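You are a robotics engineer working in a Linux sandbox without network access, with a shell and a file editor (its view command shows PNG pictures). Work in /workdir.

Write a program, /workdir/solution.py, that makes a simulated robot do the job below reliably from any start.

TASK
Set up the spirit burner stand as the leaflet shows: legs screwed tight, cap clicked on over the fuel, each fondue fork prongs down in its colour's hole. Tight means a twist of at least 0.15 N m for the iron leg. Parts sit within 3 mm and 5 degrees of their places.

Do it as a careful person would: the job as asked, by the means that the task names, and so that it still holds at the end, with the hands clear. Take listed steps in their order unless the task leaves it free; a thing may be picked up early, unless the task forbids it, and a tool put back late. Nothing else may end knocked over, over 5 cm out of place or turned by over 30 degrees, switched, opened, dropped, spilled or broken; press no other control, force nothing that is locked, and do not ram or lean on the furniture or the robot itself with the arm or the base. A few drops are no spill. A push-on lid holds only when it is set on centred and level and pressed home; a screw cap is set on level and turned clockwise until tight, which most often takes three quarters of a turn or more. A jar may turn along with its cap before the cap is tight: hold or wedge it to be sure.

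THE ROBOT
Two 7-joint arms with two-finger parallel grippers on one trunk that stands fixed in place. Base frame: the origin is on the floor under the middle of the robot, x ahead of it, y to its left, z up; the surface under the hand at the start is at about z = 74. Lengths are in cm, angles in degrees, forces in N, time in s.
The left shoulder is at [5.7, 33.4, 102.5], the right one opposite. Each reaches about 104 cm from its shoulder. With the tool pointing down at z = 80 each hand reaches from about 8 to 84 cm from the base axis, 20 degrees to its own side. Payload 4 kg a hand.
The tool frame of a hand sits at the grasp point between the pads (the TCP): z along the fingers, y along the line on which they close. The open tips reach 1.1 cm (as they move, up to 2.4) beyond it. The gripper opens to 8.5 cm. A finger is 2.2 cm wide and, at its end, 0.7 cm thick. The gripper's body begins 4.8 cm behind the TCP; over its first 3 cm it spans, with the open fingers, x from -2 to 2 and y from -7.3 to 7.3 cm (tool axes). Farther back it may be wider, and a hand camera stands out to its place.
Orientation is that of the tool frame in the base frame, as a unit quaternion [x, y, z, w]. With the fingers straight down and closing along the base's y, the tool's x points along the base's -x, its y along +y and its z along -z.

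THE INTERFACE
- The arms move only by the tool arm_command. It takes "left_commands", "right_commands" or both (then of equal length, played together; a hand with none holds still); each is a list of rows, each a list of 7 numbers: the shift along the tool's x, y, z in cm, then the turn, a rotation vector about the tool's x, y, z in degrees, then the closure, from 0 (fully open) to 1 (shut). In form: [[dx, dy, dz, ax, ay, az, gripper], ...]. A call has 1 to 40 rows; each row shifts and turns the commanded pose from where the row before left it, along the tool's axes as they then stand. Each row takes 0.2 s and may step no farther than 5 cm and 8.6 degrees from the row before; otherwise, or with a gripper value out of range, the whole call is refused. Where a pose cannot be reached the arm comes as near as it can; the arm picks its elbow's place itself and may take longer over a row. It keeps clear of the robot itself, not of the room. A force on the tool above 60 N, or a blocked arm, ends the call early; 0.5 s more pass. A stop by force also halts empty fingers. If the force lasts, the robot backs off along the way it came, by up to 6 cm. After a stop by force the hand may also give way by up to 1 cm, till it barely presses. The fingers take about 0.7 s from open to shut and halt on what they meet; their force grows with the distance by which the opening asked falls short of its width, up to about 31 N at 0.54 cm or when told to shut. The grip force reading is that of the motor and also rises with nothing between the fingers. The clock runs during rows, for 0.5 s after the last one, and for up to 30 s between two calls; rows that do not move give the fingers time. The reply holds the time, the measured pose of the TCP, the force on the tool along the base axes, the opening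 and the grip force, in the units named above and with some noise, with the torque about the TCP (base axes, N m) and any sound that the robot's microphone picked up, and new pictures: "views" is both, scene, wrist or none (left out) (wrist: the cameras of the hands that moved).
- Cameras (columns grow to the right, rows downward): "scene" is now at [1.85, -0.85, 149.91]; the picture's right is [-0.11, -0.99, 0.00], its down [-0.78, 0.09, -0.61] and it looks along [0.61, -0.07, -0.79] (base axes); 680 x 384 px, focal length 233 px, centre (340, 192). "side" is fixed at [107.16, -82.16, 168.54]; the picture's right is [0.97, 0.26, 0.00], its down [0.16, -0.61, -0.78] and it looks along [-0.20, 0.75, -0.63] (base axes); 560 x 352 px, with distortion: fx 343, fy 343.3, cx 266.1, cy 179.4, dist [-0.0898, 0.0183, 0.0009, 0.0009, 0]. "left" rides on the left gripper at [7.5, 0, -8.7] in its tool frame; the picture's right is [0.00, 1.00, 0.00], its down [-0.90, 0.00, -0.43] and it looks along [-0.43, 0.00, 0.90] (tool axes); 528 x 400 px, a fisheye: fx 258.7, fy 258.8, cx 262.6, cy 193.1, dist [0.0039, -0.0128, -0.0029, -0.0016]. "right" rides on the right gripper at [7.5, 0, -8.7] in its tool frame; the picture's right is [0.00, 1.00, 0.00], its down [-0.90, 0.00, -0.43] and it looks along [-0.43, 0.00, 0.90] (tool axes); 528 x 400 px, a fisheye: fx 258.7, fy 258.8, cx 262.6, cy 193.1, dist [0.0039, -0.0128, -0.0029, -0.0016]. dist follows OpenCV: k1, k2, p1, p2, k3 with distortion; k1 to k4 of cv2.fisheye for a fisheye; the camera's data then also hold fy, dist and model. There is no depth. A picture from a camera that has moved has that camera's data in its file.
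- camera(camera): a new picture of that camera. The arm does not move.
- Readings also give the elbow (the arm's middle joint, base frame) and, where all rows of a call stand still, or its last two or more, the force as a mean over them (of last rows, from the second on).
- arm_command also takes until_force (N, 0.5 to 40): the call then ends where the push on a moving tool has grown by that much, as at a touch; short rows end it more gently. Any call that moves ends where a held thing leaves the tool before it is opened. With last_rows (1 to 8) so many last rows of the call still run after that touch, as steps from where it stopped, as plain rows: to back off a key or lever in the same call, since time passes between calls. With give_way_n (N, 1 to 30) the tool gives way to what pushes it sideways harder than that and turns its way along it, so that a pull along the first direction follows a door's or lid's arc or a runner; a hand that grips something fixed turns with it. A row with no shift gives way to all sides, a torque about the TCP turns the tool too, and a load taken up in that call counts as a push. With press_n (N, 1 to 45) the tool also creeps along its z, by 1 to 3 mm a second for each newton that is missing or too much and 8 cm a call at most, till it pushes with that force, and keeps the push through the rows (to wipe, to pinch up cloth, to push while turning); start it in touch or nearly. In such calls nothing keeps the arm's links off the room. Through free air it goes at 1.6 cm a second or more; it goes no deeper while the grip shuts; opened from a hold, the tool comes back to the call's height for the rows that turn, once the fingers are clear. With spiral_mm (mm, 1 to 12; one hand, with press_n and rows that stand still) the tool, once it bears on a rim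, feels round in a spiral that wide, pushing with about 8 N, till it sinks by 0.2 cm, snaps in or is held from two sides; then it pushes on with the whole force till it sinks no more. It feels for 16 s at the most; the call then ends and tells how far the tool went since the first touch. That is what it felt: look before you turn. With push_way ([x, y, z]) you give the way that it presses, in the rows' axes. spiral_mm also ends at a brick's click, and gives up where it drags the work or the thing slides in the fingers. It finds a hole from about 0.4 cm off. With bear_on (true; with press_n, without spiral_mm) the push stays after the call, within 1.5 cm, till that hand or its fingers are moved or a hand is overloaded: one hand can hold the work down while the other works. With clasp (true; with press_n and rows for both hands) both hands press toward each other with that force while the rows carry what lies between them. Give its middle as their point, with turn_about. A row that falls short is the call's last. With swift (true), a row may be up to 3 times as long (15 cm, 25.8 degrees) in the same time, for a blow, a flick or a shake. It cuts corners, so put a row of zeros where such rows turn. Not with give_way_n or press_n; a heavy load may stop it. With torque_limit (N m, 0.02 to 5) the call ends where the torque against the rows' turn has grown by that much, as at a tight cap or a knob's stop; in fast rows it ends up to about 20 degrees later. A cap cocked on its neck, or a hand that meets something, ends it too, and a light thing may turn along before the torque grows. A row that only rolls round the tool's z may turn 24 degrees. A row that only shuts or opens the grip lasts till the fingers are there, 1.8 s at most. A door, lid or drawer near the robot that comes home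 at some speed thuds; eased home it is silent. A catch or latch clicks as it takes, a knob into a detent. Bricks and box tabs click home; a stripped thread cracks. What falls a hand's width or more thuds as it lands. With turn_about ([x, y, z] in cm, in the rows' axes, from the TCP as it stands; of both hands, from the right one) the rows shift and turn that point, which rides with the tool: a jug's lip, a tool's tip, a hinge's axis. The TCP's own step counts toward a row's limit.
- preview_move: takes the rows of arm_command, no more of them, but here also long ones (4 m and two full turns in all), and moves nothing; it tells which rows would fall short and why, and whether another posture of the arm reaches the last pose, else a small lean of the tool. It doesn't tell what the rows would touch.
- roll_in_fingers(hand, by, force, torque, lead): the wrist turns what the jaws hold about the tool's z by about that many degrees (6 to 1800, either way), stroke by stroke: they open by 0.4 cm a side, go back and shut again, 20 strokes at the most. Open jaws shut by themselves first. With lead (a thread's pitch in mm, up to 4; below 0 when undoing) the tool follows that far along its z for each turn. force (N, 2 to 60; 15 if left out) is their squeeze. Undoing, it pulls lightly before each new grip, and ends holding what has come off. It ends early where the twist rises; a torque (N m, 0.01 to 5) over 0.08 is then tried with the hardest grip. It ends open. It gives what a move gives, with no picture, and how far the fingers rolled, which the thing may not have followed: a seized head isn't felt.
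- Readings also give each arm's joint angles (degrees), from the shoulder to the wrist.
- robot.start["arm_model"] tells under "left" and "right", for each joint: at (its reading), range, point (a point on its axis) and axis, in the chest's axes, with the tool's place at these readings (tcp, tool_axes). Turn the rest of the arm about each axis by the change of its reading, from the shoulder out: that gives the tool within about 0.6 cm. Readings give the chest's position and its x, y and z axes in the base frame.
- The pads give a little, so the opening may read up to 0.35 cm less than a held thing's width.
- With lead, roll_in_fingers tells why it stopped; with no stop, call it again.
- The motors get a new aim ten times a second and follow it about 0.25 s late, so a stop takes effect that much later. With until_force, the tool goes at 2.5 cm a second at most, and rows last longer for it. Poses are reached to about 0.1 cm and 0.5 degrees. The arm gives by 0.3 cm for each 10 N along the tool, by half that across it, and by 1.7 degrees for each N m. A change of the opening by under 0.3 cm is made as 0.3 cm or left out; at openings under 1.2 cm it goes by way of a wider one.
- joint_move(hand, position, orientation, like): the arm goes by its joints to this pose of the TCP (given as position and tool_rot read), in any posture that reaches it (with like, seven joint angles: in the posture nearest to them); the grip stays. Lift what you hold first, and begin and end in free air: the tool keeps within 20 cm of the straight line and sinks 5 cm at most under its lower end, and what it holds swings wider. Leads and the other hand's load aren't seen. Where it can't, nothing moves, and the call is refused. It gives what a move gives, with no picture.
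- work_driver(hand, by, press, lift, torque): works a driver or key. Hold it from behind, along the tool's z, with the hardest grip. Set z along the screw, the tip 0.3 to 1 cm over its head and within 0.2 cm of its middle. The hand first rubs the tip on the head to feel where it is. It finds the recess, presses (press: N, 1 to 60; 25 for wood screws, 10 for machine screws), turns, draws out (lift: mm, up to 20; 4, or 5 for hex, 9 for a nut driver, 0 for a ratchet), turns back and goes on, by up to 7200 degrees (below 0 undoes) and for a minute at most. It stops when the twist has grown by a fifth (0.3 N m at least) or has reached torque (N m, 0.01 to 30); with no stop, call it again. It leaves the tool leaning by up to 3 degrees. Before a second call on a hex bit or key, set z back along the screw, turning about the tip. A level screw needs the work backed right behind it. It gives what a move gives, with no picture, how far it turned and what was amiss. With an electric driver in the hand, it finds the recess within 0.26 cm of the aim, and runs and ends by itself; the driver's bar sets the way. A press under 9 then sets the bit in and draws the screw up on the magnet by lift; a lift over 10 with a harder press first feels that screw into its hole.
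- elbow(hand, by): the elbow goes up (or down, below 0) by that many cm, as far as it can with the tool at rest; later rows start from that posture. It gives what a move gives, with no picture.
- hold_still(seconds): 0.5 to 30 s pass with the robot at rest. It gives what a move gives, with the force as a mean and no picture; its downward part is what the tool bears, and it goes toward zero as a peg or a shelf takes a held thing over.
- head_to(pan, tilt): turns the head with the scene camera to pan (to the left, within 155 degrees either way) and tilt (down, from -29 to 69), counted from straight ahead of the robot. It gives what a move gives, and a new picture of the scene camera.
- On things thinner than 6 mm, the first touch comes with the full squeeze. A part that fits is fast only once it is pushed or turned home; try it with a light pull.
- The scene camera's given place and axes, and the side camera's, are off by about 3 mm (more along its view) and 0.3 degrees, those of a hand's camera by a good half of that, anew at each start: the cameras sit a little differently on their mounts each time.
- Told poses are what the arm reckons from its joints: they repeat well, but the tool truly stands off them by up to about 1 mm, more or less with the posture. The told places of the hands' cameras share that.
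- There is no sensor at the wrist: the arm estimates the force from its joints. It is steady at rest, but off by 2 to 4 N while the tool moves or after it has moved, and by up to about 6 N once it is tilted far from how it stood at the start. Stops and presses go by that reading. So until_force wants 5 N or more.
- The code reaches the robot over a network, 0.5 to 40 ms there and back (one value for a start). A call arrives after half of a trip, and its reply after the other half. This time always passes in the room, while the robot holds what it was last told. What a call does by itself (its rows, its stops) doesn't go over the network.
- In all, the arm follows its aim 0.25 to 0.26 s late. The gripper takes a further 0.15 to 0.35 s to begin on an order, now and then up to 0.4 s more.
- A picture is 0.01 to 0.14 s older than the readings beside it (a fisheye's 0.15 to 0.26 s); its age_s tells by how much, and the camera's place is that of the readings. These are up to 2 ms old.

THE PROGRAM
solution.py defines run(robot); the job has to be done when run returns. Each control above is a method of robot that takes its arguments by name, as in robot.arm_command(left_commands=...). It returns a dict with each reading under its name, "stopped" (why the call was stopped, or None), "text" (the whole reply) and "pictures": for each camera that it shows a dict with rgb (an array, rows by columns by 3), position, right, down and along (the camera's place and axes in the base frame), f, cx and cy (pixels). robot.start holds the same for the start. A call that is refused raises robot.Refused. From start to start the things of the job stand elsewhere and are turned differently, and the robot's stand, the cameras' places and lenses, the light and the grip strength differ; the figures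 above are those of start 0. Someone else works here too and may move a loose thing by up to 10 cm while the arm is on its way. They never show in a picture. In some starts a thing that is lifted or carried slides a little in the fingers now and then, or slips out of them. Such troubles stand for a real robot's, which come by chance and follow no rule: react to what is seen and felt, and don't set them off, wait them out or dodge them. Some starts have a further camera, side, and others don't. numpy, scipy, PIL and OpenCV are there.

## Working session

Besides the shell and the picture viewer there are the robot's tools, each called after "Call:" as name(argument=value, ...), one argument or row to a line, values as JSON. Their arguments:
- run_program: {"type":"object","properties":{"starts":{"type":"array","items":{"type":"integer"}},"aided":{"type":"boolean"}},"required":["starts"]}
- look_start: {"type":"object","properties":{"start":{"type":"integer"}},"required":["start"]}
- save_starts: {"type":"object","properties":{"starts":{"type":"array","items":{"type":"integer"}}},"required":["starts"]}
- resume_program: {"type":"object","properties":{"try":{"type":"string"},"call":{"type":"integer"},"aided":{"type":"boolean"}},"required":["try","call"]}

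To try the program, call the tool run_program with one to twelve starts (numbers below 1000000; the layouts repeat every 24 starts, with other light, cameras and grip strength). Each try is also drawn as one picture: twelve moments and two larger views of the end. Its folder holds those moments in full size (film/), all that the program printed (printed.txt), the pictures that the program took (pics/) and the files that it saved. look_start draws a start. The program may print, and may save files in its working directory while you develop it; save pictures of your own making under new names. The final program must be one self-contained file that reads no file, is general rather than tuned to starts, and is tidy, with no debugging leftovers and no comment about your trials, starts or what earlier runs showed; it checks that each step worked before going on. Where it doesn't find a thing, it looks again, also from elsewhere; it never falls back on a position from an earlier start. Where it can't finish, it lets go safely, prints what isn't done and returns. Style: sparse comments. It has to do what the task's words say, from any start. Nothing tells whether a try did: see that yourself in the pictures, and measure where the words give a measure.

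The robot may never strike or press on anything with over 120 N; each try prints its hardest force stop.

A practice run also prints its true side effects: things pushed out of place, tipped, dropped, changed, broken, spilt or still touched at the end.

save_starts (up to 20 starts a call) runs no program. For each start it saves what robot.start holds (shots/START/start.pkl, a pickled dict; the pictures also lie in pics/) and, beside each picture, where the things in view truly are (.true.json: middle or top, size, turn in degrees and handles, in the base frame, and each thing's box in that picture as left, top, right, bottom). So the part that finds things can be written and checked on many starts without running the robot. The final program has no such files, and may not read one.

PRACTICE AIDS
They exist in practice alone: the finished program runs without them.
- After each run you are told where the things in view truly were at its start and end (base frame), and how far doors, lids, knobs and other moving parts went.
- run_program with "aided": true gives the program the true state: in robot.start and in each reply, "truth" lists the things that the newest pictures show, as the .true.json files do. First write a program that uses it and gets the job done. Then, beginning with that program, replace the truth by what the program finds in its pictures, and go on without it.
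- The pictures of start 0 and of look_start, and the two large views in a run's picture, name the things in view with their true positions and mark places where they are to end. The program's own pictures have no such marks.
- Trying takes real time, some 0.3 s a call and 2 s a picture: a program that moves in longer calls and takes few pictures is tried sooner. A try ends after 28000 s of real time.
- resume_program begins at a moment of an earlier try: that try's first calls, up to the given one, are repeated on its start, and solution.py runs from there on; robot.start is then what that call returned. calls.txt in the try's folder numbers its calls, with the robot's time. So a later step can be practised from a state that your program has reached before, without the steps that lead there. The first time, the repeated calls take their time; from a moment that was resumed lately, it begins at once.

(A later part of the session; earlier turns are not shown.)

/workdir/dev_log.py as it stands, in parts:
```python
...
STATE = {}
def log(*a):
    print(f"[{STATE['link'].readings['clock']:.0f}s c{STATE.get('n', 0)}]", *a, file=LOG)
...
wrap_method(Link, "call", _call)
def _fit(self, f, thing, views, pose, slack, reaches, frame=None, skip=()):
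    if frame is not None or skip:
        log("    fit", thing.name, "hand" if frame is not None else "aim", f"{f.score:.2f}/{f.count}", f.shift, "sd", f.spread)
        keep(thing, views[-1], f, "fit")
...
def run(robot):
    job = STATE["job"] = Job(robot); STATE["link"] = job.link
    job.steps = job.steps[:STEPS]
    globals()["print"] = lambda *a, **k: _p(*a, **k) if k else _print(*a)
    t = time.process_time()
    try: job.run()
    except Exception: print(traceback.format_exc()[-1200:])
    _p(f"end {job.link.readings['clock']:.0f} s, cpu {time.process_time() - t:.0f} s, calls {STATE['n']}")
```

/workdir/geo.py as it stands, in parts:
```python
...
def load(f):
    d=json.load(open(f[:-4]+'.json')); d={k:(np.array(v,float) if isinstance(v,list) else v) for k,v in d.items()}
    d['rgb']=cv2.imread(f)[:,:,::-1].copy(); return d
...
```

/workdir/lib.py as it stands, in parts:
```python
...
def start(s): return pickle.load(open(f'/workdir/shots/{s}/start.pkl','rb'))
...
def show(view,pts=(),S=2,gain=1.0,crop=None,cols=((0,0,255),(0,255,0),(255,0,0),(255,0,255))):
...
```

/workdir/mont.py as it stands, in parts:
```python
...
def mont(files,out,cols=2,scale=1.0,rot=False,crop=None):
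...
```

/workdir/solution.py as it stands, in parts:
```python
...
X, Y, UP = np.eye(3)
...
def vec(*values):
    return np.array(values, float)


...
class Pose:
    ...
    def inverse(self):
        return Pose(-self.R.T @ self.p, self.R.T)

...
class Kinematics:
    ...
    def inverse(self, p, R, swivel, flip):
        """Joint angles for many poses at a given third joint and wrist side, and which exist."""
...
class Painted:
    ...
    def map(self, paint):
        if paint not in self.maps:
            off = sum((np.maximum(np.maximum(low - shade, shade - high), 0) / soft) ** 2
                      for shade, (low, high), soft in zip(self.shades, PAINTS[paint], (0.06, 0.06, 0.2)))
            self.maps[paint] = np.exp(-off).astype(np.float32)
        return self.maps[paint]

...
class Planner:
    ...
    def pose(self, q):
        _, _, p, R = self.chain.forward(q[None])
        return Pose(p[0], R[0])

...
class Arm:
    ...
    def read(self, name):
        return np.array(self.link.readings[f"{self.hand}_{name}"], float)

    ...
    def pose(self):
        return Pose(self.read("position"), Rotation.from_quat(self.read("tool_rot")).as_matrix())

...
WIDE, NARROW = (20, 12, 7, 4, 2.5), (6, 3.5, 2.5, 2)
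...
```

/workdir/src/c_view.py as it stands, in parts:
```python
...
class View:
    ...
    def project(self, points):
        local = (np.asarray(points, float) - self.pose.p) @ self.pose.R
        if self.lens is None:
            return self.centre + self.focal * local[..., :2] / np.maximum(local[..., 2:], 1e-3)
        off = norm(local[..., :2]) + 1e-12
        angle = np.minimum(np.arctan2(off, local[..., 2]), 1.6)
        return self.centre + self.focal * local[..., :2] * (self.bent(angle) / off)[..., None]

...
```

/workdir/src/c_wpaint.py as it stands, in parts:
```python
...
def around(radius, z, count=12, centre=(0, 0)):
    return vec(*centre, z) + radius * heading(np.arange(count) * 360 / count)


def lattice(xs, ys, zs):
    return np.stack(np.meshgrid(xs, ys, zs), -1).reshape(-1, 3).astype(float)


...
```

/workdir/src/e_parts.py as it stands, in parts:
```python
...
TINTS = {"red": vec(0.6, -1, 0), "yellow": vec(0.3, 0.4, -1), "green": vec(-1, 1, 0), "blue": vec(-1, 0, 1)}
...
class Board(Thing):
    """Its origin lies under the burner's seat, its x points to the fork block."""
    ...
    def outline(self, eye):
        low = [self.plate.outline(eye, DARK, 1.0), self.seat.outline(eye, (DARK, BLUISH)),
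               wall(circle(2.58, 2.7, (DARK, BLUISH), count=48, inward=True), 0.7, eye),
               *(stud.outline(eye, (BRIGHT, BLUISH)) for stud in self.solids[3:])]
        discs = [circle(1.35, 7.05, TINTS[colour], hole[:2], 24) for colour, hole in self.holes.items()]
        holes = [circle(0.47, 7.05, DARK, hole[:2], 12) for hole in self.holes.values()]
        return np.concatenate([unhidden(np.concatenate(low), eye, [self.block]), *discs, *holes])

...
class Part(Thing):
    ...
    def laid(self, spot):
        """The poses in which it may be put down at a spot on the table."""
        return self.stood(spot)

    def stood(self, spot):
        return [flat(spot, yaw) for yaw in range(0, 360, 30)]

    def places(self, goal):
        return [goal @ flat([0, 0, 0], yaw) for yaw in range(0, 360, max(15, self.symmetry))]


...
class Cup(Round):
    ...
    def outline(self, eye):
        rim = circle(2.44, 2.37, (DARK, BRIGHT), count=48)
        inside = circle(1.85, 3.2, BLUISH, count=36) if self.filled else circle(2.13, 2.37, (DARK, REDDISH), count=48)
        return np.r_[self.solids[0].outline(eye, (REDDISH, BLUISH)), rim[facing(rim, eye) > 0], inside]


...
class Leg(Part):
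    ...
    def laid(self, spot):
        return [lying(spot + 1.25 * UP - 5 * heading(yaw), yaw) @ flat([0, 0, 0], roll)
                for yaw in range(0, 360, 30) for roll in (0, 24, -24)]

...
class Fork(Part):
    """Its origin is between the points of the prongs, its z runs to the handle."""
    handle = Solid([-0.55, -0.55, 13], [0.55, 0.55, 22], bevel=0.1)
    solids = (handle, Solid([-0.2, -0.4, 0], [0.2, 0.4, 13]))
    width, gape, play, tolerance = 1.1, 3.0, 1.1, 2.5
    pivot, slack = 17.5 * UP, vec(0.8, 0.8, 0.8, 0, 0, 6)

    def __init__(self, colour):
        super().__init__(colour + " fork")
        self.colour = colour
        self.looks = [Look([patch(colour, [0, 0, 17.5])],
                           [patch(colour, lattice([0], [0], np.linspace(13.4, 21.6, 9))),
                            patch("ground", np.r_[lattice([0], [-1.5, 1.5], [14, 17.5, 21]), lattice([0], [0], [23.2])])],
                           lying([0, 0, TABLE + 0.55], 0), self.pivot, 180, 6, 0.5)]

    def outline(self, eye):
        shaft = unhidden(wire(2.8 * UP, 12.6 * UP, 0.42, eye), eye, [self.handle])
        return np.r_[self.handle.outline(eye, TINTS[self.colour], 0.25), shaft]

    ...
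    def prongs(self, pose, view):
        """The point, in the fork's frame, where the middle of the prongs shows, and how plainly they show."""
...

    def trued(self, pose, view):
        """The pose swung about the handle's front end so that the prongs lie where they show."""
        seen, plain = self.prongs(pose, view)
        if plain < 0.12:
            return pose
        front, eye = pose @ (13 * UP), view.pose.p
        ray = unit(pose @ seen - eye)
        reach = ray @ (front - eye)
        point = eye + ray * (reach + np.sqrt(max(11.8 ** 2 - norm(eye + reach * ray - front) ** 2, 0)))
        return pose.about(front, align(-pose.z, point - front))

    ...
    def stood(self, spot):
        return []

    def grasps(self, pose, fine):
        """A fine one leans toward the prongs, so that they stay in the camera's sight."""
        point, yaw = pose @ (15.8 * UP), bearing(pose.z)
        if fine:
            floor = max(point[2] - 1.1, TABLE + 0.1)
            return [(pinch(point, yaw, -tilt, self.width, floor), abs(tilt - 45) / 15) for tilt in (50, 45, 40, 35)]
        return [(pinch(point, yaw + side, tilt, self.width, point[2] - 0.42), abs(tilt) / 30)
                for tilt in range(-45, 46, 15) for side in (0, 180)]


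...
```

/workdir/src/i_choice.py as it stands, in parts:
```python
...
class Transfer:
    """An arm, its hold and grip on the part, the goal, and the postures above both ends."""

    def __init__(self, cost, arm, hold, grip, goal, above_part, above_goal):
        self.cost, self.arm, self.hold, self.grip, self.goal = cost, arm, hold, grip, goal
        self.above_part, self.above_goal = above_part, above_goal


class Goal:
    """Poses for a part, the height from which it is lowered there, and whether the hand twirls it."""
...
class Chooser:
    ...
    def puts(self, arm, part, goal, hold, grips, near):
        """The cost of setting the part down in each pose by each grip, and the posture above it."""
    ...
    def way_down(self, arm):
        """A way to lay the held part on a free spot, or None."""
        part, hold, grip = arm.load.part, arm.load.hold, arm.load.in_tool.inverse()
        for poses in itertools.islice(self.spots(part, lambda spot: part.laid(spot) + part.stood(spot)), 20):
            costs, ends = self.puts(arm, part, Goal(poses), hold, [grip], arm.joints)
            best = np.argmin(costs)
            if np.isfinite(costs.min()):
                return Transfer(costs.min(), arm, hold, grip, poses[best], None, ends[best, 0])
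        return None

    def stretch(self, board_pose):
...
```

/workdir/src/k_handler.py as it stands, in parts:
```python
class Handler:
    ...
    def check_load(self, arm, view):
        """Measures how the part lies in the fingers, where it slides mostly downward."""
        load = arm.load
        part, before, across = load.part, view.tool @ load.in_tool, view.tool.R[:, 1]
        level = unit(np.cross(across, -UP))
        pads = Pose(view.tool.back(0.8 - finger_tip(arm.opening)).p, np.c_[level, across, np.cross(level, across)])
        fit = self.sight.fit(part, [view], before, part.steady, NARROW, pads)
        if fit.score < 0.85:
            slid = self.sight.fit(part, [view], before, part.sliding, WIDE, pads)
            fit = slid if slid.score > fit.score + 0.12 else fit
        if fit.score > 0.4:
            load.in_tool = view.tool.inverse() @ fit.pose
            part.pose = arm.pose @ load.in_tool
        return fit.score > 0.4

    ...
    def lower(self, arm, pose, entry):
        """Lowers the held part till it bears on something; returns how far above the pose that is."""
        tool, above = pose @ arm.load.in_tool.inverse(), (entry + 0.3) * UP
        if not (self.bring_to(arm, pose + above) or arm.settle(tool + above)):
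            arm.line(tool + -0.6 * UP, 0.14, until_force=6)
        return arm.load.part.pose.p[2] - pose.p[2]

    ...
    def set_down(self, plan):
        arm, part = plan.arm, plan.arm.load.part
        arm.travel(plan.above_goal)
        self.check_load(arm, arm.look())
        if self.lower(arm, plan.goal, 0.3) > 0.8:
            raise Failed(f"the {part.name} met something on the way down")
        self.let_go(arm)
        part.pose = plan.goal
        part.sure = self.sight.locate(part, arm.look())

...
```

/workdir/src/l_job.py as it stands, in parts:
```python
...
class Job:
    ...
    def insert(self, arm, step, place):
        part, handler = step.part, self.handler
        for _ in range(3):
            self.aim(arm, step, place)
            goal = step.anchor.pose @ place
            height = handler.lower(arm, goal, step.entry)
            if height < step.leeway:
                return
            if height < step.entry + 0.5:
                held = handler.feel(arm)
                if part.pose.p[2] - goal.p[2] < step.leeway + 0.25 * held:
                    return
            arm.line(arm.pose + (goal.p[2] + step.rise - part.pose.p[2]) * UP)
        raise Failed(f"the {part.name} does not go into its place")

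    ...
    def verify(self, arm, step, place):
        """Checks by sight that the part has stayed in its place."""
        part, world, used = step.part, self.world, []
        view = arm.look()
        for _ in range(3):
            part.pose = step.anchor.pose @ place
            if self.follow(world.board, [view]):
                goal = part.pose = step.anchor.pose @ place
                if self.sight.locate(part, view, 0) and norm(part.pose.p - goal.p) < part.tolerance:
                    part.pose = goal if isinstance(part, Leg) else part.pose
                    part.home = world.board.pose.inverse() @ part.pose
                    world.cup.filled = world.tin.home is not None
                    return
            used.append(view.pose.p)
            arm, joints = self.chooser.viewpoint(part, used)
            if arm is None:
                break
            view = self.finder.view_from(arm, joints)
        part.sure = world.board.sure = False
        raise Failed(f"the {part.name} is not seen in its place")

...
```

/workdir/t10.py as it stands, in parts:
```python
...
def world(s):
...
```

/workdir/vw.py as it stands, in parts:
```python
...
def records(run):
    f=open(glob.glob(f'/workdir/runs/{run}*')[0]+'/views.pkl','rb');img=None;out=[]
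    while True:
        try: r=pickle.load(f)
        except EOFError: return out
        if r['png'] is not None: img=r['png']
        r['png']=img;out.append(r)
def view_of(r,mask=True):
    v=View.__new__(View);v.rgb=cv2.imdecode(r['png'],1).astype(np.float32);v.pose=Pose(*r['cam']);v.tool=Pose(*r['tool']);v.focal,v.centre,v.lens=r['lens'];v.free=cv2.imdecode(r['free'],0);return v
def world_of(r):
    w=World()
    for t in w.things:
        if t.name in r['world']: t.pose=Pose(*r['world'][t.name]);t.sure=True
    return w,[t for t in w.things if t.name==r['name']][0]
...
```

```bash
cd /workdir && python - <<'EOF'
def sub(f,a,b,n=1):
    s=open(f).read(); assert s.count(a)>=1,(f,a); open(f,'w').write(s.replace(a,b,n))
P='src/e_parts.py'
sub(P,"if plain < 0.12:","if plain < 0.25:")
sub(P,"11.8 ** 2","11.85 ** 2")
sub(P,'''        return np.r_[self.handle.outline(eye, TINTS[self.colour], 0.25), shaft]''','''        handle = self.handle.outline(eye, TINTS[self.colour], 0.25)
        ends = handle[np.abs(handle[:, 5]) < 0.5]
        return np.r_[handle, ends, ends, shaft]''')
sub(P,'''    def places(self, goal):''','''    def trued(self, pose, view):
        return pose

    def places(self, goal):''')
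sub(P,"for tilt in (50, 45, 40, 35)]","for tilt in (50, 45, 40)]")
sub(P,"    pivot, slack = 17.5 * UP, vec(0.8, 0.8, 0.8, 0, 0, 6)\n","    pivot, slack = 17.5 * UP, vec(0.8, 0.8, 0, 0, 0, 6)\n")
K='src/k_handler.py'
sub(K,'''        if fit.score < 0.85:
            slid = self.sight.fit(part, [view], before, part.sliding, WIDE, pads)
            fit = slid if slid.score > fit.score + 0.12 else fit
        if fit.score > 0.4:
            load.in_tool = view.tool.inverse() @ fit.pose
''','''        for drop in (0, 0.8, 1.6) if fit.score < 0.85 else ():
            slid = self.sight.fit(part, [view], before + drop * pads.z, part.sliding, WIDE, pads)
            fit = slid if slid.score > fit.score + 0.12 else fit
            if fit.score > 0.7:
                break
        if fit.score > 0.4:
            load.in_tool = view.tool.inverse() @ part.trued(fit.pose, view)
''')
sub(K,'''        if self.lower(arm, plan.goal, 0.3) > 0.8:''','''        if self.lower(arm, plan.goal + plan.drop * UP, 0.3) > 0.8:''')
C='src/i_choice.py'
sub(C,'''    """An arm, its hold and grip on the part, the goal, and the postures above both ends."""
''','''    """An arm, its hold and grip on the part, the goal, and the postures above both ends."""
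    drop = 0.0
''')
sub(C,'''        """A way to lay the held part on a free spot, or None."""
        part, hold, grip = arm.load.part, arm.load.hold, arm.load.in_tool.inverse()
        for poses in itertools.islice(self.spots(part, lambda spot: part.laid(spot) + part.stood(spot)), 20):
            costs, ends = self.puts(arm, part, Goal(poses), hold, [grip], arm.joints)
            best = np.argmin(costs)
            if np.isfinite(costs.min()):
                return Transfer(costs.min(), arm, hold, grip, poses[best], None, ends[best, 0])
        return None
''','''        """A way to lay the held part on a free spot, as low as the fingers allow, or None."""
        part, hold, grip = arm.load.part, arm.load.hold, arm.load.in_tool.inverse()
        spots = list(itertools.islice(self.spots(part, lambda spot: part.laid(spot) + part.stood(spot)), 15))
        for drop, poses in itertools.product((0, 0.6, 1.2), spots):
            costs, ends = self.puts(arm, part, Goal([pose + drop * UP for pose in poses]), hold, [grip], arm.joints)
            if np.isfinite(costs.min()):
                plan = Transfer(costs.min(), arm, hold, grip, poses[np.argmin(costs)], None, ends[np.argmin(costs), 0])
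                plan.drop = drop
                return plan
        return None
''')
J='src/l_job.py'
sub(J,"part.pose = goal if isinstance(part, Leg) else part.pose","part.pose = goal if isinstance(part, (Leg, Ring)) else part.pose")
sub(J,"            if height < step.entry + 0.5:\n","            if height < step.entry + 0.5 and not isinstance(part, Fork):\n")
D='dev_log.py'
sub(D,'''def _fit(self''','''_swing = Arm.swing
def swing(self, q):
    try: return _swing(self, q)
    except Failed as e:
        log("  SWING", e, self.joints, q, self.pose.p, self.planner.pose(q).p); raise
Arm.swing = swing
def _fit(self''')
# resume support: rebuild the world from a logged record
s=open(D).read()
s=s.replace('''    t = time.process_time()
''','''    t = time.process_time()
    if RESUME:
        for th in job.world.things:
            if th.name in RESUME["world"]: th.pose, th.sure = Pose(*map(np.array, RESUME["world"][th.name])), True
        done = RESUME["done"]
        for st in job.steps[:done]: st.part.home = job.world.board.pose.inverse() @ st.part.pose
        job.world.cup.filled = done > 1; job.steps = job.steps[done:]
        STATE["n"] = 0; job.link.readings["arm_model"] = RESUME["model"]
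''').replace('''    job = STATE["job"] = Job(robot);''','''    if RESUME: robot.start.setdefault("arm_model", RESUME["model"])
    job = STATE["job"] = Job(robot);''')
open(D,'w').write(s)
EOF
cat > mk.sh <<'EOF'
#!/bin/bash
# mk.sh [steps] [run call done]: with run, the world is rebuilt as logged before that call
cd /workdir; cat src/[a-y]_*.py > solution.py; echo -e "\n\nSTEPS = ${1:-12}" >> solution.py
if [ -n "$2" ]; then python - $2 $3 $4 >> solution.py <<'PY'
from vw import *
r=[r for r in records(sys.argv[1]) if r['n']<=int(sys.argv[2])][-1]
m=json.loads(json.dumps(start(0)['arm_model'],default=lambda a:np.asarray(a).tolist()))
print('RESUME =',dict(world={k:(v[0].tolist(),v[1].tolist()) for k,v in r['world'].items()},done=int(sys.argv[3]),model=m))
PY
else echo "RESUME = None" >> solution.py; fi
cat dev_log.py >> solution.py; python -c "import ast;ast.parse(open('solution.py').read())"
EOF
./mk.sh 12 018 488 8; sed -n 486,496p runs/018_start15/calls.txt;  sed -n 346,358p runs/018_start15/calls.txt
```

```text
486 958.3 s joint_move
487 959.3 s head_to
488 959.4 s camera
489 961.0 s arm_command
490 966.4 s joint_move
491 971.6 s joint_move
492 973.8 s joint_move
493 976.0 s joint_move
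494 976.8 s joint_move
495 977.8 s hold_still
496 977.8 s camera
346 664.2 s arm_command
347 665.7 s arm_command
348 667.2 s arm_command
349 668.2 s hold_still
350 668.2 s camera
351 670.8 s arm_command
352 674.2 s joint_move
353 676.8 s joint_move
354 677.8 s hold_still
355 677.8 s camera
356 679.8 s arm_command
357 680.5 s arm_command
358 681.1 s arm_command
```

Call:
resume_program(
  try="018_start15",
  call=488,
  aided=true,
)

```text
start 15: the program ran to its end; ended at 1435 s after 323 calls; force stops 0; side effects: none; picture: runs/019_start15/film.png
truly, at the start (base frame, cm): fondue board middle [45.9, 2.6, 77.5], turned -60.0 degrees; burner cup middle [66.1, -11.6, 75.2], turned -178.0 degrees; fuel tin middle [74.9, -32.2, 75.4], turned -68.0 degrees; pot ring middle [48.4, 41.8, 74.7], turned 84.0 degrees; small caquelon middle [77.1, 43.2, 77.4], turned -70.0 degrees; red dipping fork middle [60.6, -19.5, 76.1], turned -98.0 degrees; yellow dipping fork middle [59.9, -23.6, 76.1], turned -98.0 degrees; green dipping fork middle [59.3, -27.8, 76.1], turned -98.0 degrees; blue dipping fork middle [58.7, -32.0, 76.1], turned -98.0 degrees; iron leg middle [79.1, 21.6, 75.3], turned 84.0 degrees; iron leg middle [38.8, 25.7, 75.3], turned -100.0 degrees; iron leg middle [49.1, 26.2, 75.3], turned 164.0 degrees; burner cap middle [53.4, -40.4, 75.1], turned 176.0 degrees; fork rest middle [57.7, -25.4, 75.0], turned -98.0 degrees
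truly, at the end (base frame, cm): fondue board middle [45.9, 2.6, 77.5], turned -60.0 degrees; burner cup middle [44.0, 5.9, 77.2], turned -146.0 degrees; fuel tin middle [44.0, 5.8, 77.8], turned -32.0 degrees; pot ring middle [44.1, 5.8, 85.3], turned 60.0 degrees; small caquelon middle [40.7, 6.5, 88.9], turned 170.0 degrees; red dipping fork middle [46.4, -9.5, 87.0], turned -45.0 degrees; yellow dipping fork middle [49.1, -8.5, 86.9], turned -31.0 degrees; green dipping fork middle [53.4, -5.2, 87.0], turned -31.0 degrees; blue dipping fork middle [56.6, -3.3, 87.0], turned -15.0 degrees; iron leg middle [38.5, 9.0, 80.7], turned 77.0 degrees; iron leg middle [49.6, 9.1, 80.7], turned -94.0 degrees; iron leg middle [44.1, -0.5, 80.7], turned -69.0 degrees; burner cap middle [44.0, 5.9, 78.5], turned -135.0 degrees
1115 s: the yellow fork does not go into its place
1205 s: the yellow fork does not go into its place
end 1435 s, cpu 14 s, calls 323
```

```bash
cd /workdir; grep -v -E "^\S+ \S+\s+(fit)" runs/019_start15/log.txt | cut -c1-200 | head -90
```

```text
[976s c8] survey unsure: [] missing: []
[976s c8] grasp red fork left cost 4.5 tilt 40 to [46.05 -9.61 76.55]
[993s c14]   locate red fork True 0.93/153 at [ 54.33 -18.45  75.99] by [0.11 0.   0.  ] 0.4deg
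[996s c17]   locate red fork True 0.91/129 at [ 54.28 -18.42  75.99] by [-0.05  0.03  0.  ] 0.3deg
[999s c20]   locate red fork True 0.79/101 at [ 54.28 -18.46  75.99] by [ 0.   -0.04 -0.  ] 0.2deg
[1004s c25]   grasped 1.12
[1030s c42]   LOWERED red fork -0.70 off [ 0.01 -0.08] F [-1.5 -0.6  2.3]
[1034s c46]   locate red fork True 0.69/147 at [46.75 -8.88 94.05] by [ 0.62  0.57 -0.  ] 4.8deg
[1034s c46] DONE red fork [14.32 -5.18  2.55] -75.0 lean 0.0
[1046s c50] survey unsure: [] missing: []
[1046s c50] grasp yellow fork left cost 4.2 tilt 45 to [49.59 -7.44 76.55]
[1063s c57]   locate yellow fork True 0.81/153 at [ 53.7  -22.59  76.42] by [0.12 0.07 0.  ] 0.2deg
[1066s c60]   locate yellow fork True 0.79/129 at [ 53.68 -22.63  76.42] by [-0.02 -0.04  0.  ] 0.0deg
[1069s c63]   locate yellow fork True 0.91/101 at [ 53.55 -22.59  76.42] by [-0.13  0.05 -0.  ] 0.4deg
[1074s c68]   grasped 1.12
[1094s c85]   LOWERED yellow fork 4.44 off [-0.02 -0.01] F [-1.6 -1.3  2.2]
[1104s c96]   LOWERED yellow fork 4.45 off [ 0.06 -0.05] F [-0.9 -1.8  2.5]
[1114s c108]   LOWERED yellow fork 4.46 off [0.02 0.02] F [-1.2 -2.4  1.8]
[1115s c109] !! 1115 s: the yellow fork does not go into its place
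[1136s c120]   LOWERED yellow fork 0.68 off [0.16 0.06] F [-1.6 -1.9  2.8]
[1139s c124]   locate yellow fork True 0.90/153 at [63.85  4.14 74.55] by [-0.15 -0.36 -0.  ] 2.2deg
[1145s c128] survey unsure: [] missing: []
[1145s c128] grasp yellow fork left cost 3.3 tilt 45 to [49.52 -7.49 76.55]
[1151s c133]   locate yellow fork True 0.92/153 at [63.84  4.17 74.55] by [-0.01  0.03  0.  ] 0.4deg
[1155s c136]   locate yellow fork True 0.99/129 at [63.84  4.18 74.55] by [ 0.01  0.01 -0.  ] 0.2deg
[1158s c139]   locate yellow fork True 0.85/101 at [63.88  4.2  74.55] by [ 0.03  0.02 -0.  ] 0.1deg
[1162s c144]   grasped 1.08
[1184s c160]   LOWERED yellow fork 4.59 off [0.02 0.03] F [-1.2 -0.5  2.8]
[1194s c172]   LOWERED yellow fork 4.49 off [ 0.06 -0.02] F [-0.8 -1.1  2.5]
[1204s c184]   LOWERED yellow fork 4.55 off [-0.04 -0.01] F [-0.7 -2.2  2.2]
[1205s c185] !! 1205 s: the yellow fork does not go into its place
[1223s c191]   LOWERED yellow fork 0.62 off [ 0.02 -0.04] F [-1.  -2.   2.8]
[1227s c195]   locate yellow fork True 0.84/152 at [63.88  3.85 74.55] by [-0.12 -0.65 -0.  ] 1.6deg
[1232s c199] survey unsure: [] missing: []
[1232s c199] grasp yellow fork left cost 3.3 tilt 45 to [49.54 -7.5  76.55]
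[1239s c204]   locate yellow fork True 0.87/153 at [63.86  3.89 74.55] by [-0.01  0.03 -0.  ] 0.3deg
[1243s c207]   locate yellow fork True 0.98/129 at [63.87  3.89 74.55] by [ 0.  0. -0.] 0.0deg
[1246s c210]   locate yellow fork True 0.96/101 at [63.87  3.92 74.55] by [ 0.01  0.03 -0.  ] 0.1deg
[1251s c215]   grasped 1.12
[1280s c231]   LOWERED yellow fork -0.41 off [0.14 0.05] F [-1.4  0.   6.2]
[1284s c235]   locate yellow fork True 0.57/123 at [49.51 -7.42 94.05] by [-0.02  0.   -0.  ] 1.6deg
[1284s c235] DONE yellow fork [14.49 -2.02  2.55] -60.0 lean 0.0
[1297s c239] survey unsure: [] missing: []
[1297s c239] grasp green fork left cost 4.3 tilt 45 to [52.99 -5.42 76.55]
[1313s c246]   locate green fork True 0.91/153 at [ 53.14 -26.75  75.9 ] by [0.17 0.01 0.  ] 0.3deg
[1317s c249]   locate green fork True 0.87/129 at [ 53.06 -26.75  75.9 ] by [-0.08  0.    0.  ] 0.3deg
[1320s c252]   locate green fork True 0.86/101 at [ 53.11 -26.79  75.9 ] by [ 0.05 -0.03 -0.  ] 0.4deg
[1324s c257]   grasped 1.08
[1350s c274]   LOWERED green fork -0.59 off [ 0.08 -0.  ] F [-0.9 -1.8  1.3]
[1354s c278]   locate green fork True 0.66/147 at [52.33 -6.62 94.05] by [-0.72 -1.23  0.  ] 1.2deg
[1354s c278] DONE green fork [15.21  0.76  2.55] -60.0 lean 0.0
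[1366s c282] survey unsure: [] missing: []
[1366s c282] grasp blue fork left cost 3.6 tilt 45 to [56.52 -3.39 76.55]
[1383s c289]   locate blue fork True 0.88/153 at [ 52.52 -30.93  75.95] by [ 0.17 -0.   -0.  ] 0.0deg
[1386s c292]   locate blue fork True 0.90/129 at [ 52.44 -30.9   75.95] by [-0.08  0.03  0.  ] 0.0deg
[1389s c295]   locate blue fork True 0.93/101 at [ 52.48 -30.93  75.95] by [ 0.04 -0.03 -0.  ] 0.0deg
[1394s c300]   grasped 1.08
[1420s c317]   LOWERED blue fork -0.71 off [ 0.05 -0.01] F [-1.1 -1.5  2.1]
[1424s c321]   locate blue fork True 0.61/147 at [56.04 -4.85 94.05] by [-0.44 -1.47  0.  ] 0.8deg
[1424s c321] DONE blue fork [15.55  4.88  2.55] -45.0 lean 0.0
```

```bash
cd /workdir && grep -E "c(7[0-9]|8[0-9]|9[0-9]|15[0-9])\]" runs/019_start15/log.txt | cut -c1-170; cat > t3.py <<'EOF'
from vw import *
R=records(sys.argv[1]);ims=[]
for n in map(int,sys.argv[2:]):
    rs=[r for r in R if r['n']==n];v=view_of(rs[0]);w,t=world_of(rs[-1])
    f=[r for r in rs if 'fork' in r['name']][0];fk=[t for t in w.forks if t.name==f['name']][0];fp=fk.pose;col=fk.colour
    B=Pose(*rs[-1]['pose'])
    c=v.project(fp.p[None])[0]
    pts=[fp@lattice([0],[0],np.arange(3,8,.5)),B@np.r_[around(.47,7.05,16,Board.holes[col][:2]),around(1.35,7.05,32,Board.holes[col][:2])],fp@lattice([0],[-.3,.3],[-.1,1.15,2.4])]
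    b=show(v,pts,8,1.0,(c,30))
    print(n,c,fk.prongs(fp,v),'tip-hole',(fp.p-B@Board.holes[col])@fp.R)
    ims+=[cv2.resize(b,(480,480))]
mont(ims,'v/a.png',4)
EOF
python t3.py 019 $(grep "fit board" runs/019_start15/log.txt | sed 's/.* c\([0-9]*\)\].*/\1/' | sed -n '2p;4p;6p;8p;10p;12p;16p;18p')
```

```text
[1076s c71]     fit yellow fork hand 0.95/62 [ 0.01 -0.11 -0.08  0.01  0.01 -0.19] sd [0.01 0.02 0.06 0.2  0.15 0.12]
[1086s c76]     fit yellow fork hand 0.69/61 [ 0.   -0.02  0.02 -0.01  0.   -0.  ] sd [0.01 0.02 0.02 0.15 0.15 0.2 ]
[1086s c76]     fit yellow fork hand 0.77/62 [ 0.   -0.07 -0.01 -0.29  2.02  0.01] sd [0.15 0.02 0.09 0.15 6.96 0.5 ]
[1086s c76]     fit yellow fork hand 0.76/62 [-0.01 -0.07 -0.79 -0.28  0.61  0.01] sd [0.15 0.02 0.13 0.16 7.09 0.5 ]
[1086s c76]     fit yellow fork hand 0.49/74 [-0.   -0.08 -0.12 -0.28  2.2   0.01] sd [0.15 0.02 0.26 0.16 6.48 0.5 ]
[1086s c76]     fit board aim 0.98/59 [-0.03 -0.02 -0.    0.   -0.   -0.19] sd [0.09 0.03 0.   0.   0.   0.51]
[1088s c79]     fit yellow fork hand 0.38/77 [ 0.   -0.09  0.02  0.17  0.    0.01] sd [0.01 0.02 0.02 0.18 0.15 0.2 ]
[1088s c79]     fit yellow fork hand 0.60/60 [ 0.01 -0.04 -0.02  0.85  2.43  0.01] sd [0.15 0.04 0.1  0.26 7.72 0.5 ]
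[1088s c79]     fit yellow fork hand 0.62/60 [ 0.01 -0.02 -0.83  0.86  2.59  0.01] sd [0.15 0.04 0.12 0.27 7.55 0.5 ]
[1088s c79]     fit yellow fork hand 0.36/70 [ 0.02  0.05 -0.29  1.05  3.46  0.05] sd [0.15 0.03 0.26 0.24 6.89 0.5 ]
[1088s c79]     fit board aim 0.99/109 [-0.   -0.   -0.    0.   -0.   -0.02] sd [0.06 0.02 0.   0.   0.   0.36]
[1094s c85]   LOWERED yellow fork 4.44 off [-0.02 -0.01] F [-1.6 -1.3  2.2]
[1096s c88]     fit yellow fork hand 0.64/66 [ 0.   -0.02 -0.    0.08  0.    0.  ] sd [0.01 0.03 0.02 0.16 0.15 0.2 ]
[1096s c88]     fit yellow fork hand 0.68/62 [ 0.02  0.08 -0.02  0.62  0.5   0.04] sd [0.15 0.02 0.08 0.16 6.62 0.5 ]
[1096s c88]     fit yellow fork hand 0.68/62 [ 0.01  0.08 -0.81  0.61  0.22  0.03] sd [0.15 0.02 0.1  0.17 6.54 0.5 ]
[1096s c88]     fit yellow fork hand 0.52/73 [ 0.01  0.08 -0.37  0.56 -0.91  0.04] sd [0.15 0.02 0.27 0.19 6.73 0.5 ]
[1096s c88]     fit board aim 0.98/50 [-0.01 -0.   -0.    0.   -0.    0.11] sd [0.09 0.03 0.   0.   0.   0.57]
[1099s c91]     fit yellow fork hand 0.71/65 [0.   0.01 0.   0.01 0.   0.  ] sd [0.01 0.02 0.02 0.15 0.15 0.2 ]
[1099s c91]     fit yellow fork hand 0.73/62 [ 0.02  0.1  -0.01  0.46 -0.36  0.03] sd [0.15 0.02 0.08 0.16 6.49 0.5 ]
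[1099s c91]     fit board aim 0.99/104 [-0.    0.01 -0.    0.   -0.   -0.01] sd [0.07 0.02 0.   0.   0.   0.41]
[1104s c96]   LOWERED yellow fork 4.45 off [ 0.06 -0.05] F [-0.9 -1.8  2.5]
[1106s c99]     fit yellow fork hand 0.65/65 [ 0.    0.   -0.    0.04  0.    0.  ] sd [0.01 0.02 0.02 0.15 0.15 0.2 ]
[1106s c99]     fit yellow fork hand 0.69/62 [ 0.02  0.09 -0.01  0.49  0.17  0.03] sd [0.15 0.02 0.08 0.16 6.53 0.5 ]
[1106s c99]     fit yellow fork hand 0.71/62 [ 0.01  0.09 -0.8   0.48 -0.25  0.03] sd [0.15 0.02 0.1  0.16 6.41 0.5 ]
[1106s c99]     fit yellow fork hand 0.44/72 [ 0.01  0.1  -0.47  0.49 -0.75  0.03] sd [0.15 0.02 0.27 0.16 6.23 0.5 ]
[1106s c99]     fit board aim 0.98/51 [-0.01 -0.04 -0.    0.   -0.    0.04] sd [0.09 0.03 0.   0.   0.   0.55]
[1176s c151]     fit yellow fork hand 0.38/58 [-0.    0.   -0.19  0.02 -0.01  0.01] sd [0.01 0.02 0.02 0.19 0.15 0.2 ]
[1176s c151]     fit yellow fork hand 0.86/56 [ 0.02 -0.05 -0.29  1.35  3.29  0.45] sd [0.15 0.02 0.16 0.23 7.32 0.47]
[1176s c151]     fit board aim 0.95/74 [-0.01  0.02 -0.    0.   -0.    0.02] sd [0.08 0.03 0.   0.   0.   0.45]
[1179s c154]     fit yellow fork hand 0.34/74 [ 0.   -0.01  0.03  0.01  0.   -0.  ] sd [0.01 0.02 0.03 0.19 0.15 0.2 ]
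[1179s c154]     fit yellow fork hand 0.57/56 [ 0.01  0.   -0.05  0.75  3.7   0.  ] sd [0.15 0.04 0.18 0.34 7.58 0.5 ]
[1179s c154]     fit yellow fork hand 0.59/58 [-0.    0.03 -0.8   0.96  1.12  0.02] sd [0.15 0.03 0.24 0.29 7.4  0.5 ]
[1179s c154]     fit yellow fork hand 0.27/75 [0.04 0.1  0.38 1.25 3.01 0.03] sd [0.15 0.02 0.37 0.22 6.76 0.5 ]
[1179s c154]     fit board aim 0.97/158 [ 0.04  0.   -0.    0.   -0.   -0.16] sd [0.04 0.02 0.   0.   0.   0.22]
36 [260.493  22.105] (array([ 0.   , -0.022,  1.155]), np.float32(0.51522124)) tip-hole [ 0.053 -0.027  0.995]
79 [262.07   25.872] (array([ 0.   , -0.3  ,  6.229]), np.float32(0.15655996)) tip-hole [-0.658 -0.387  1.027]
91 [262.102  26.162] (array([0.   , 0.265, 5.381]), np.float32(0.21665812)) tip-hole [0.056 0.114 1.011]
102 [261.306  25.875] (array([0.   , 0.3  , 5.314]), np.float32(0.19718048)) tip-hole [0.048 0.067 1.02 ]
154 [261.291  40.495] (array([0.   , 0.008, 1.501]), np.float32(0.6629882)) tip-hole [-3.596 -0.23   0.602]
166 [262.094  32.942] (array([ 0.   , -0.056,  2.034]), np.float32(0.18967633)) tip-hole [-0.881 -0.197  1.008]
225 [260.917  44.98 ] (array([ 0.   , -0.3  ,  0.739]), np.float32(0.50817555)) tip-hole [-3.41  -0.457  0.562]
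268 [260.709  34.356] (array([ 0.  , -0.01,  1.15]), np.float32(0.53857607)) tip-hole [ 0.007 -0.077  0.967]
```

View /workdir/v/a.png

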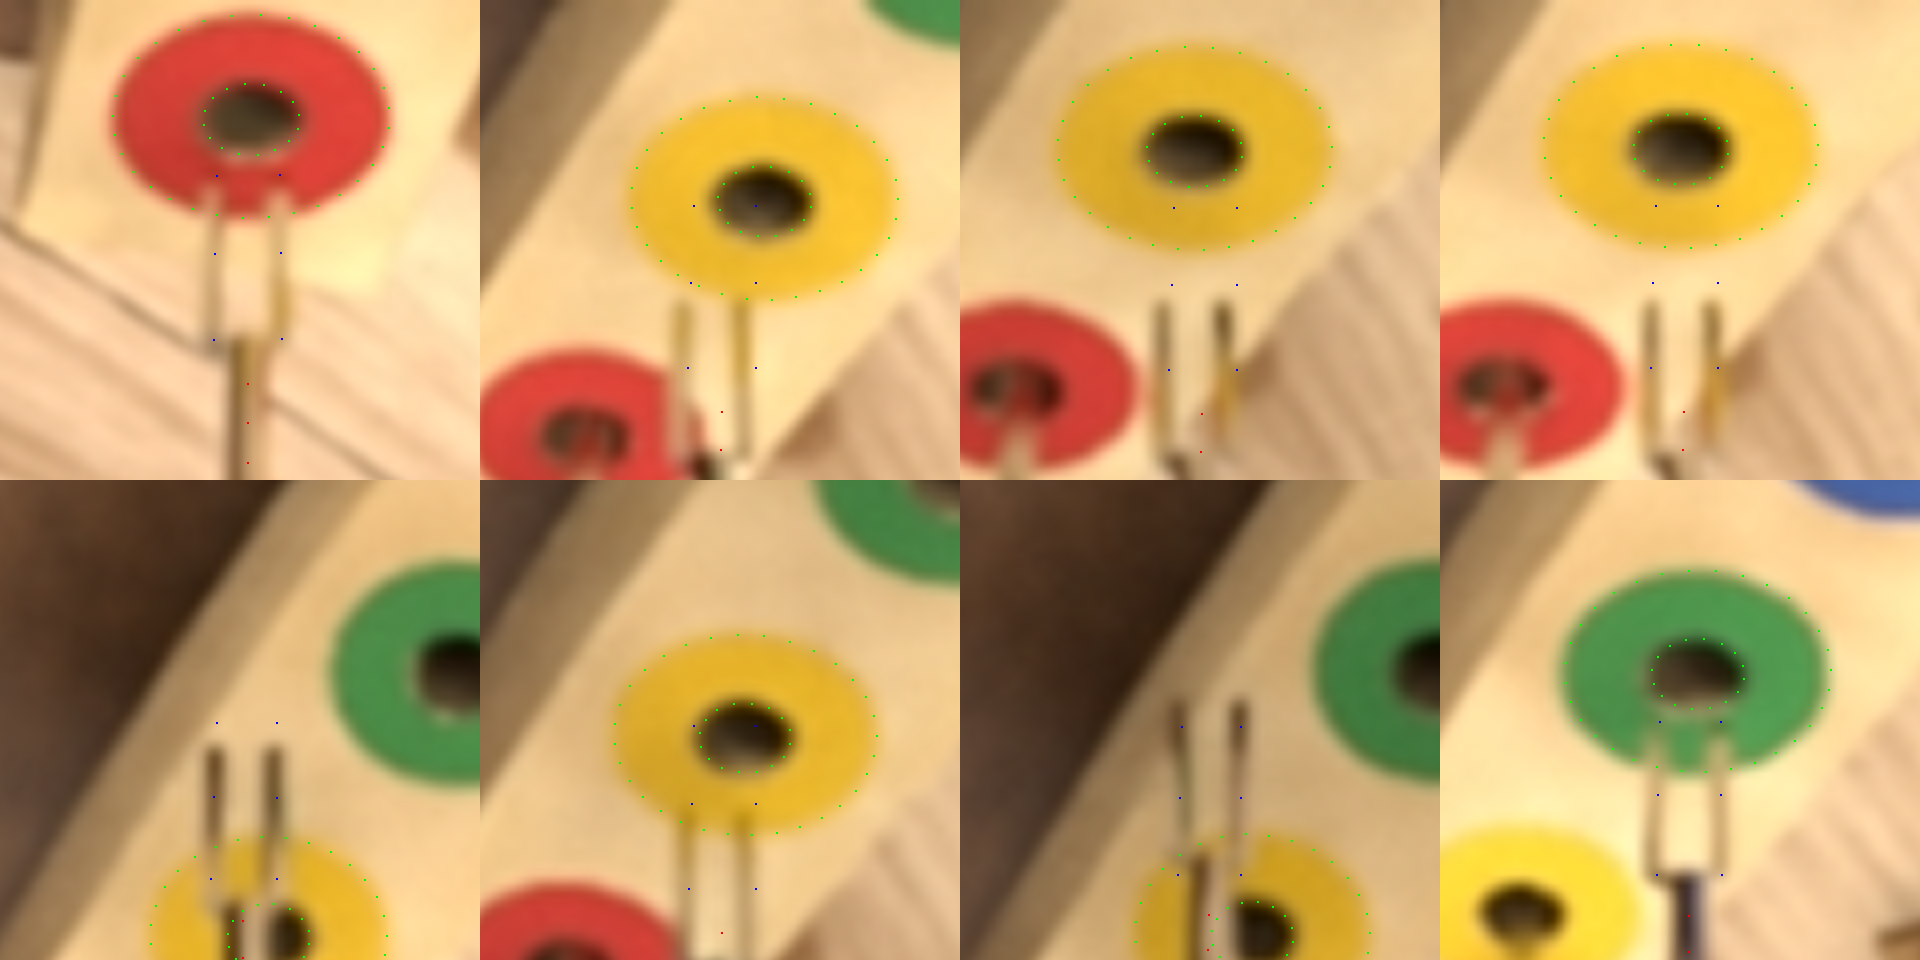

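```bash
cd /workdir && cat > t5.py <<'EOF'
from vw import *
R=records(sys.argv[1]);ims=[]
for n in map(int,sys.argv[2:]):
    rs=[r for r in R if r['n']==n];v=view_of(rs[0]);w,t=world_of(rs[0])
    fk=t;a=fk.pose;b=Pose(*rs[0]['pose'])
    print(n,'prior tip px',v.project(a.p[None])[0],[ (np.round(fk.prongs(Pose(*r['pose']),v)[0],2).tolist(),round(float(fk.prongs(Pose(*r['pose']),v)[1]),2)) for r in rs if 'fork' in r['name']])
    ims+=[show(v,[a@lattice([0],[-.3,.3],[-.1,1.15,2.4])],3,1.0)[:900,480:1110]]
mont(ims,'v/a.png',3)
EOF
python t5.py 019 71 76 79 147 151 154
```

```text
71 prior tip px [262.517  36.893] [([0.0, -0.07, 1.25], 0.99)]
76 prior tip px [260.48   37.166] [([0.0, 0.41, 0.53], 0.26), ([0.0, 0.38, 1.18], 0.24), ([0.0, 0.39, 0.74], 0.27), ([0.0, 0.38, 3.03], 0.23)]
79 prior tip px [265.52   32.345] [([0.0, -0.15, 1.03], 0.15), ([0.0, -0.24, 6.38], 0.15), ([0.0, -0.24, 6.23], 0.13), ([0.0, 0.2, 7.31], 0.19)]
147 prior tip px [262.011  42.847] [([0.0, 0.3, 5.49], 0.56)]
151 prior tip px [266.008  85.193] [([0.0, -0.24, -2.4], 0.27), ([0.0, 0.31, 0.14], 0.38)]
154 prior tip px [265.128  72.7  ] [([0.0, -0.2, -1.38], 0.67), ([0.0, -0.2, -2.66], 0.98), ([0.0, -0.16, -2.69], 0.69), ([0.0, -0.1, -1.01], 0.99)]
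```

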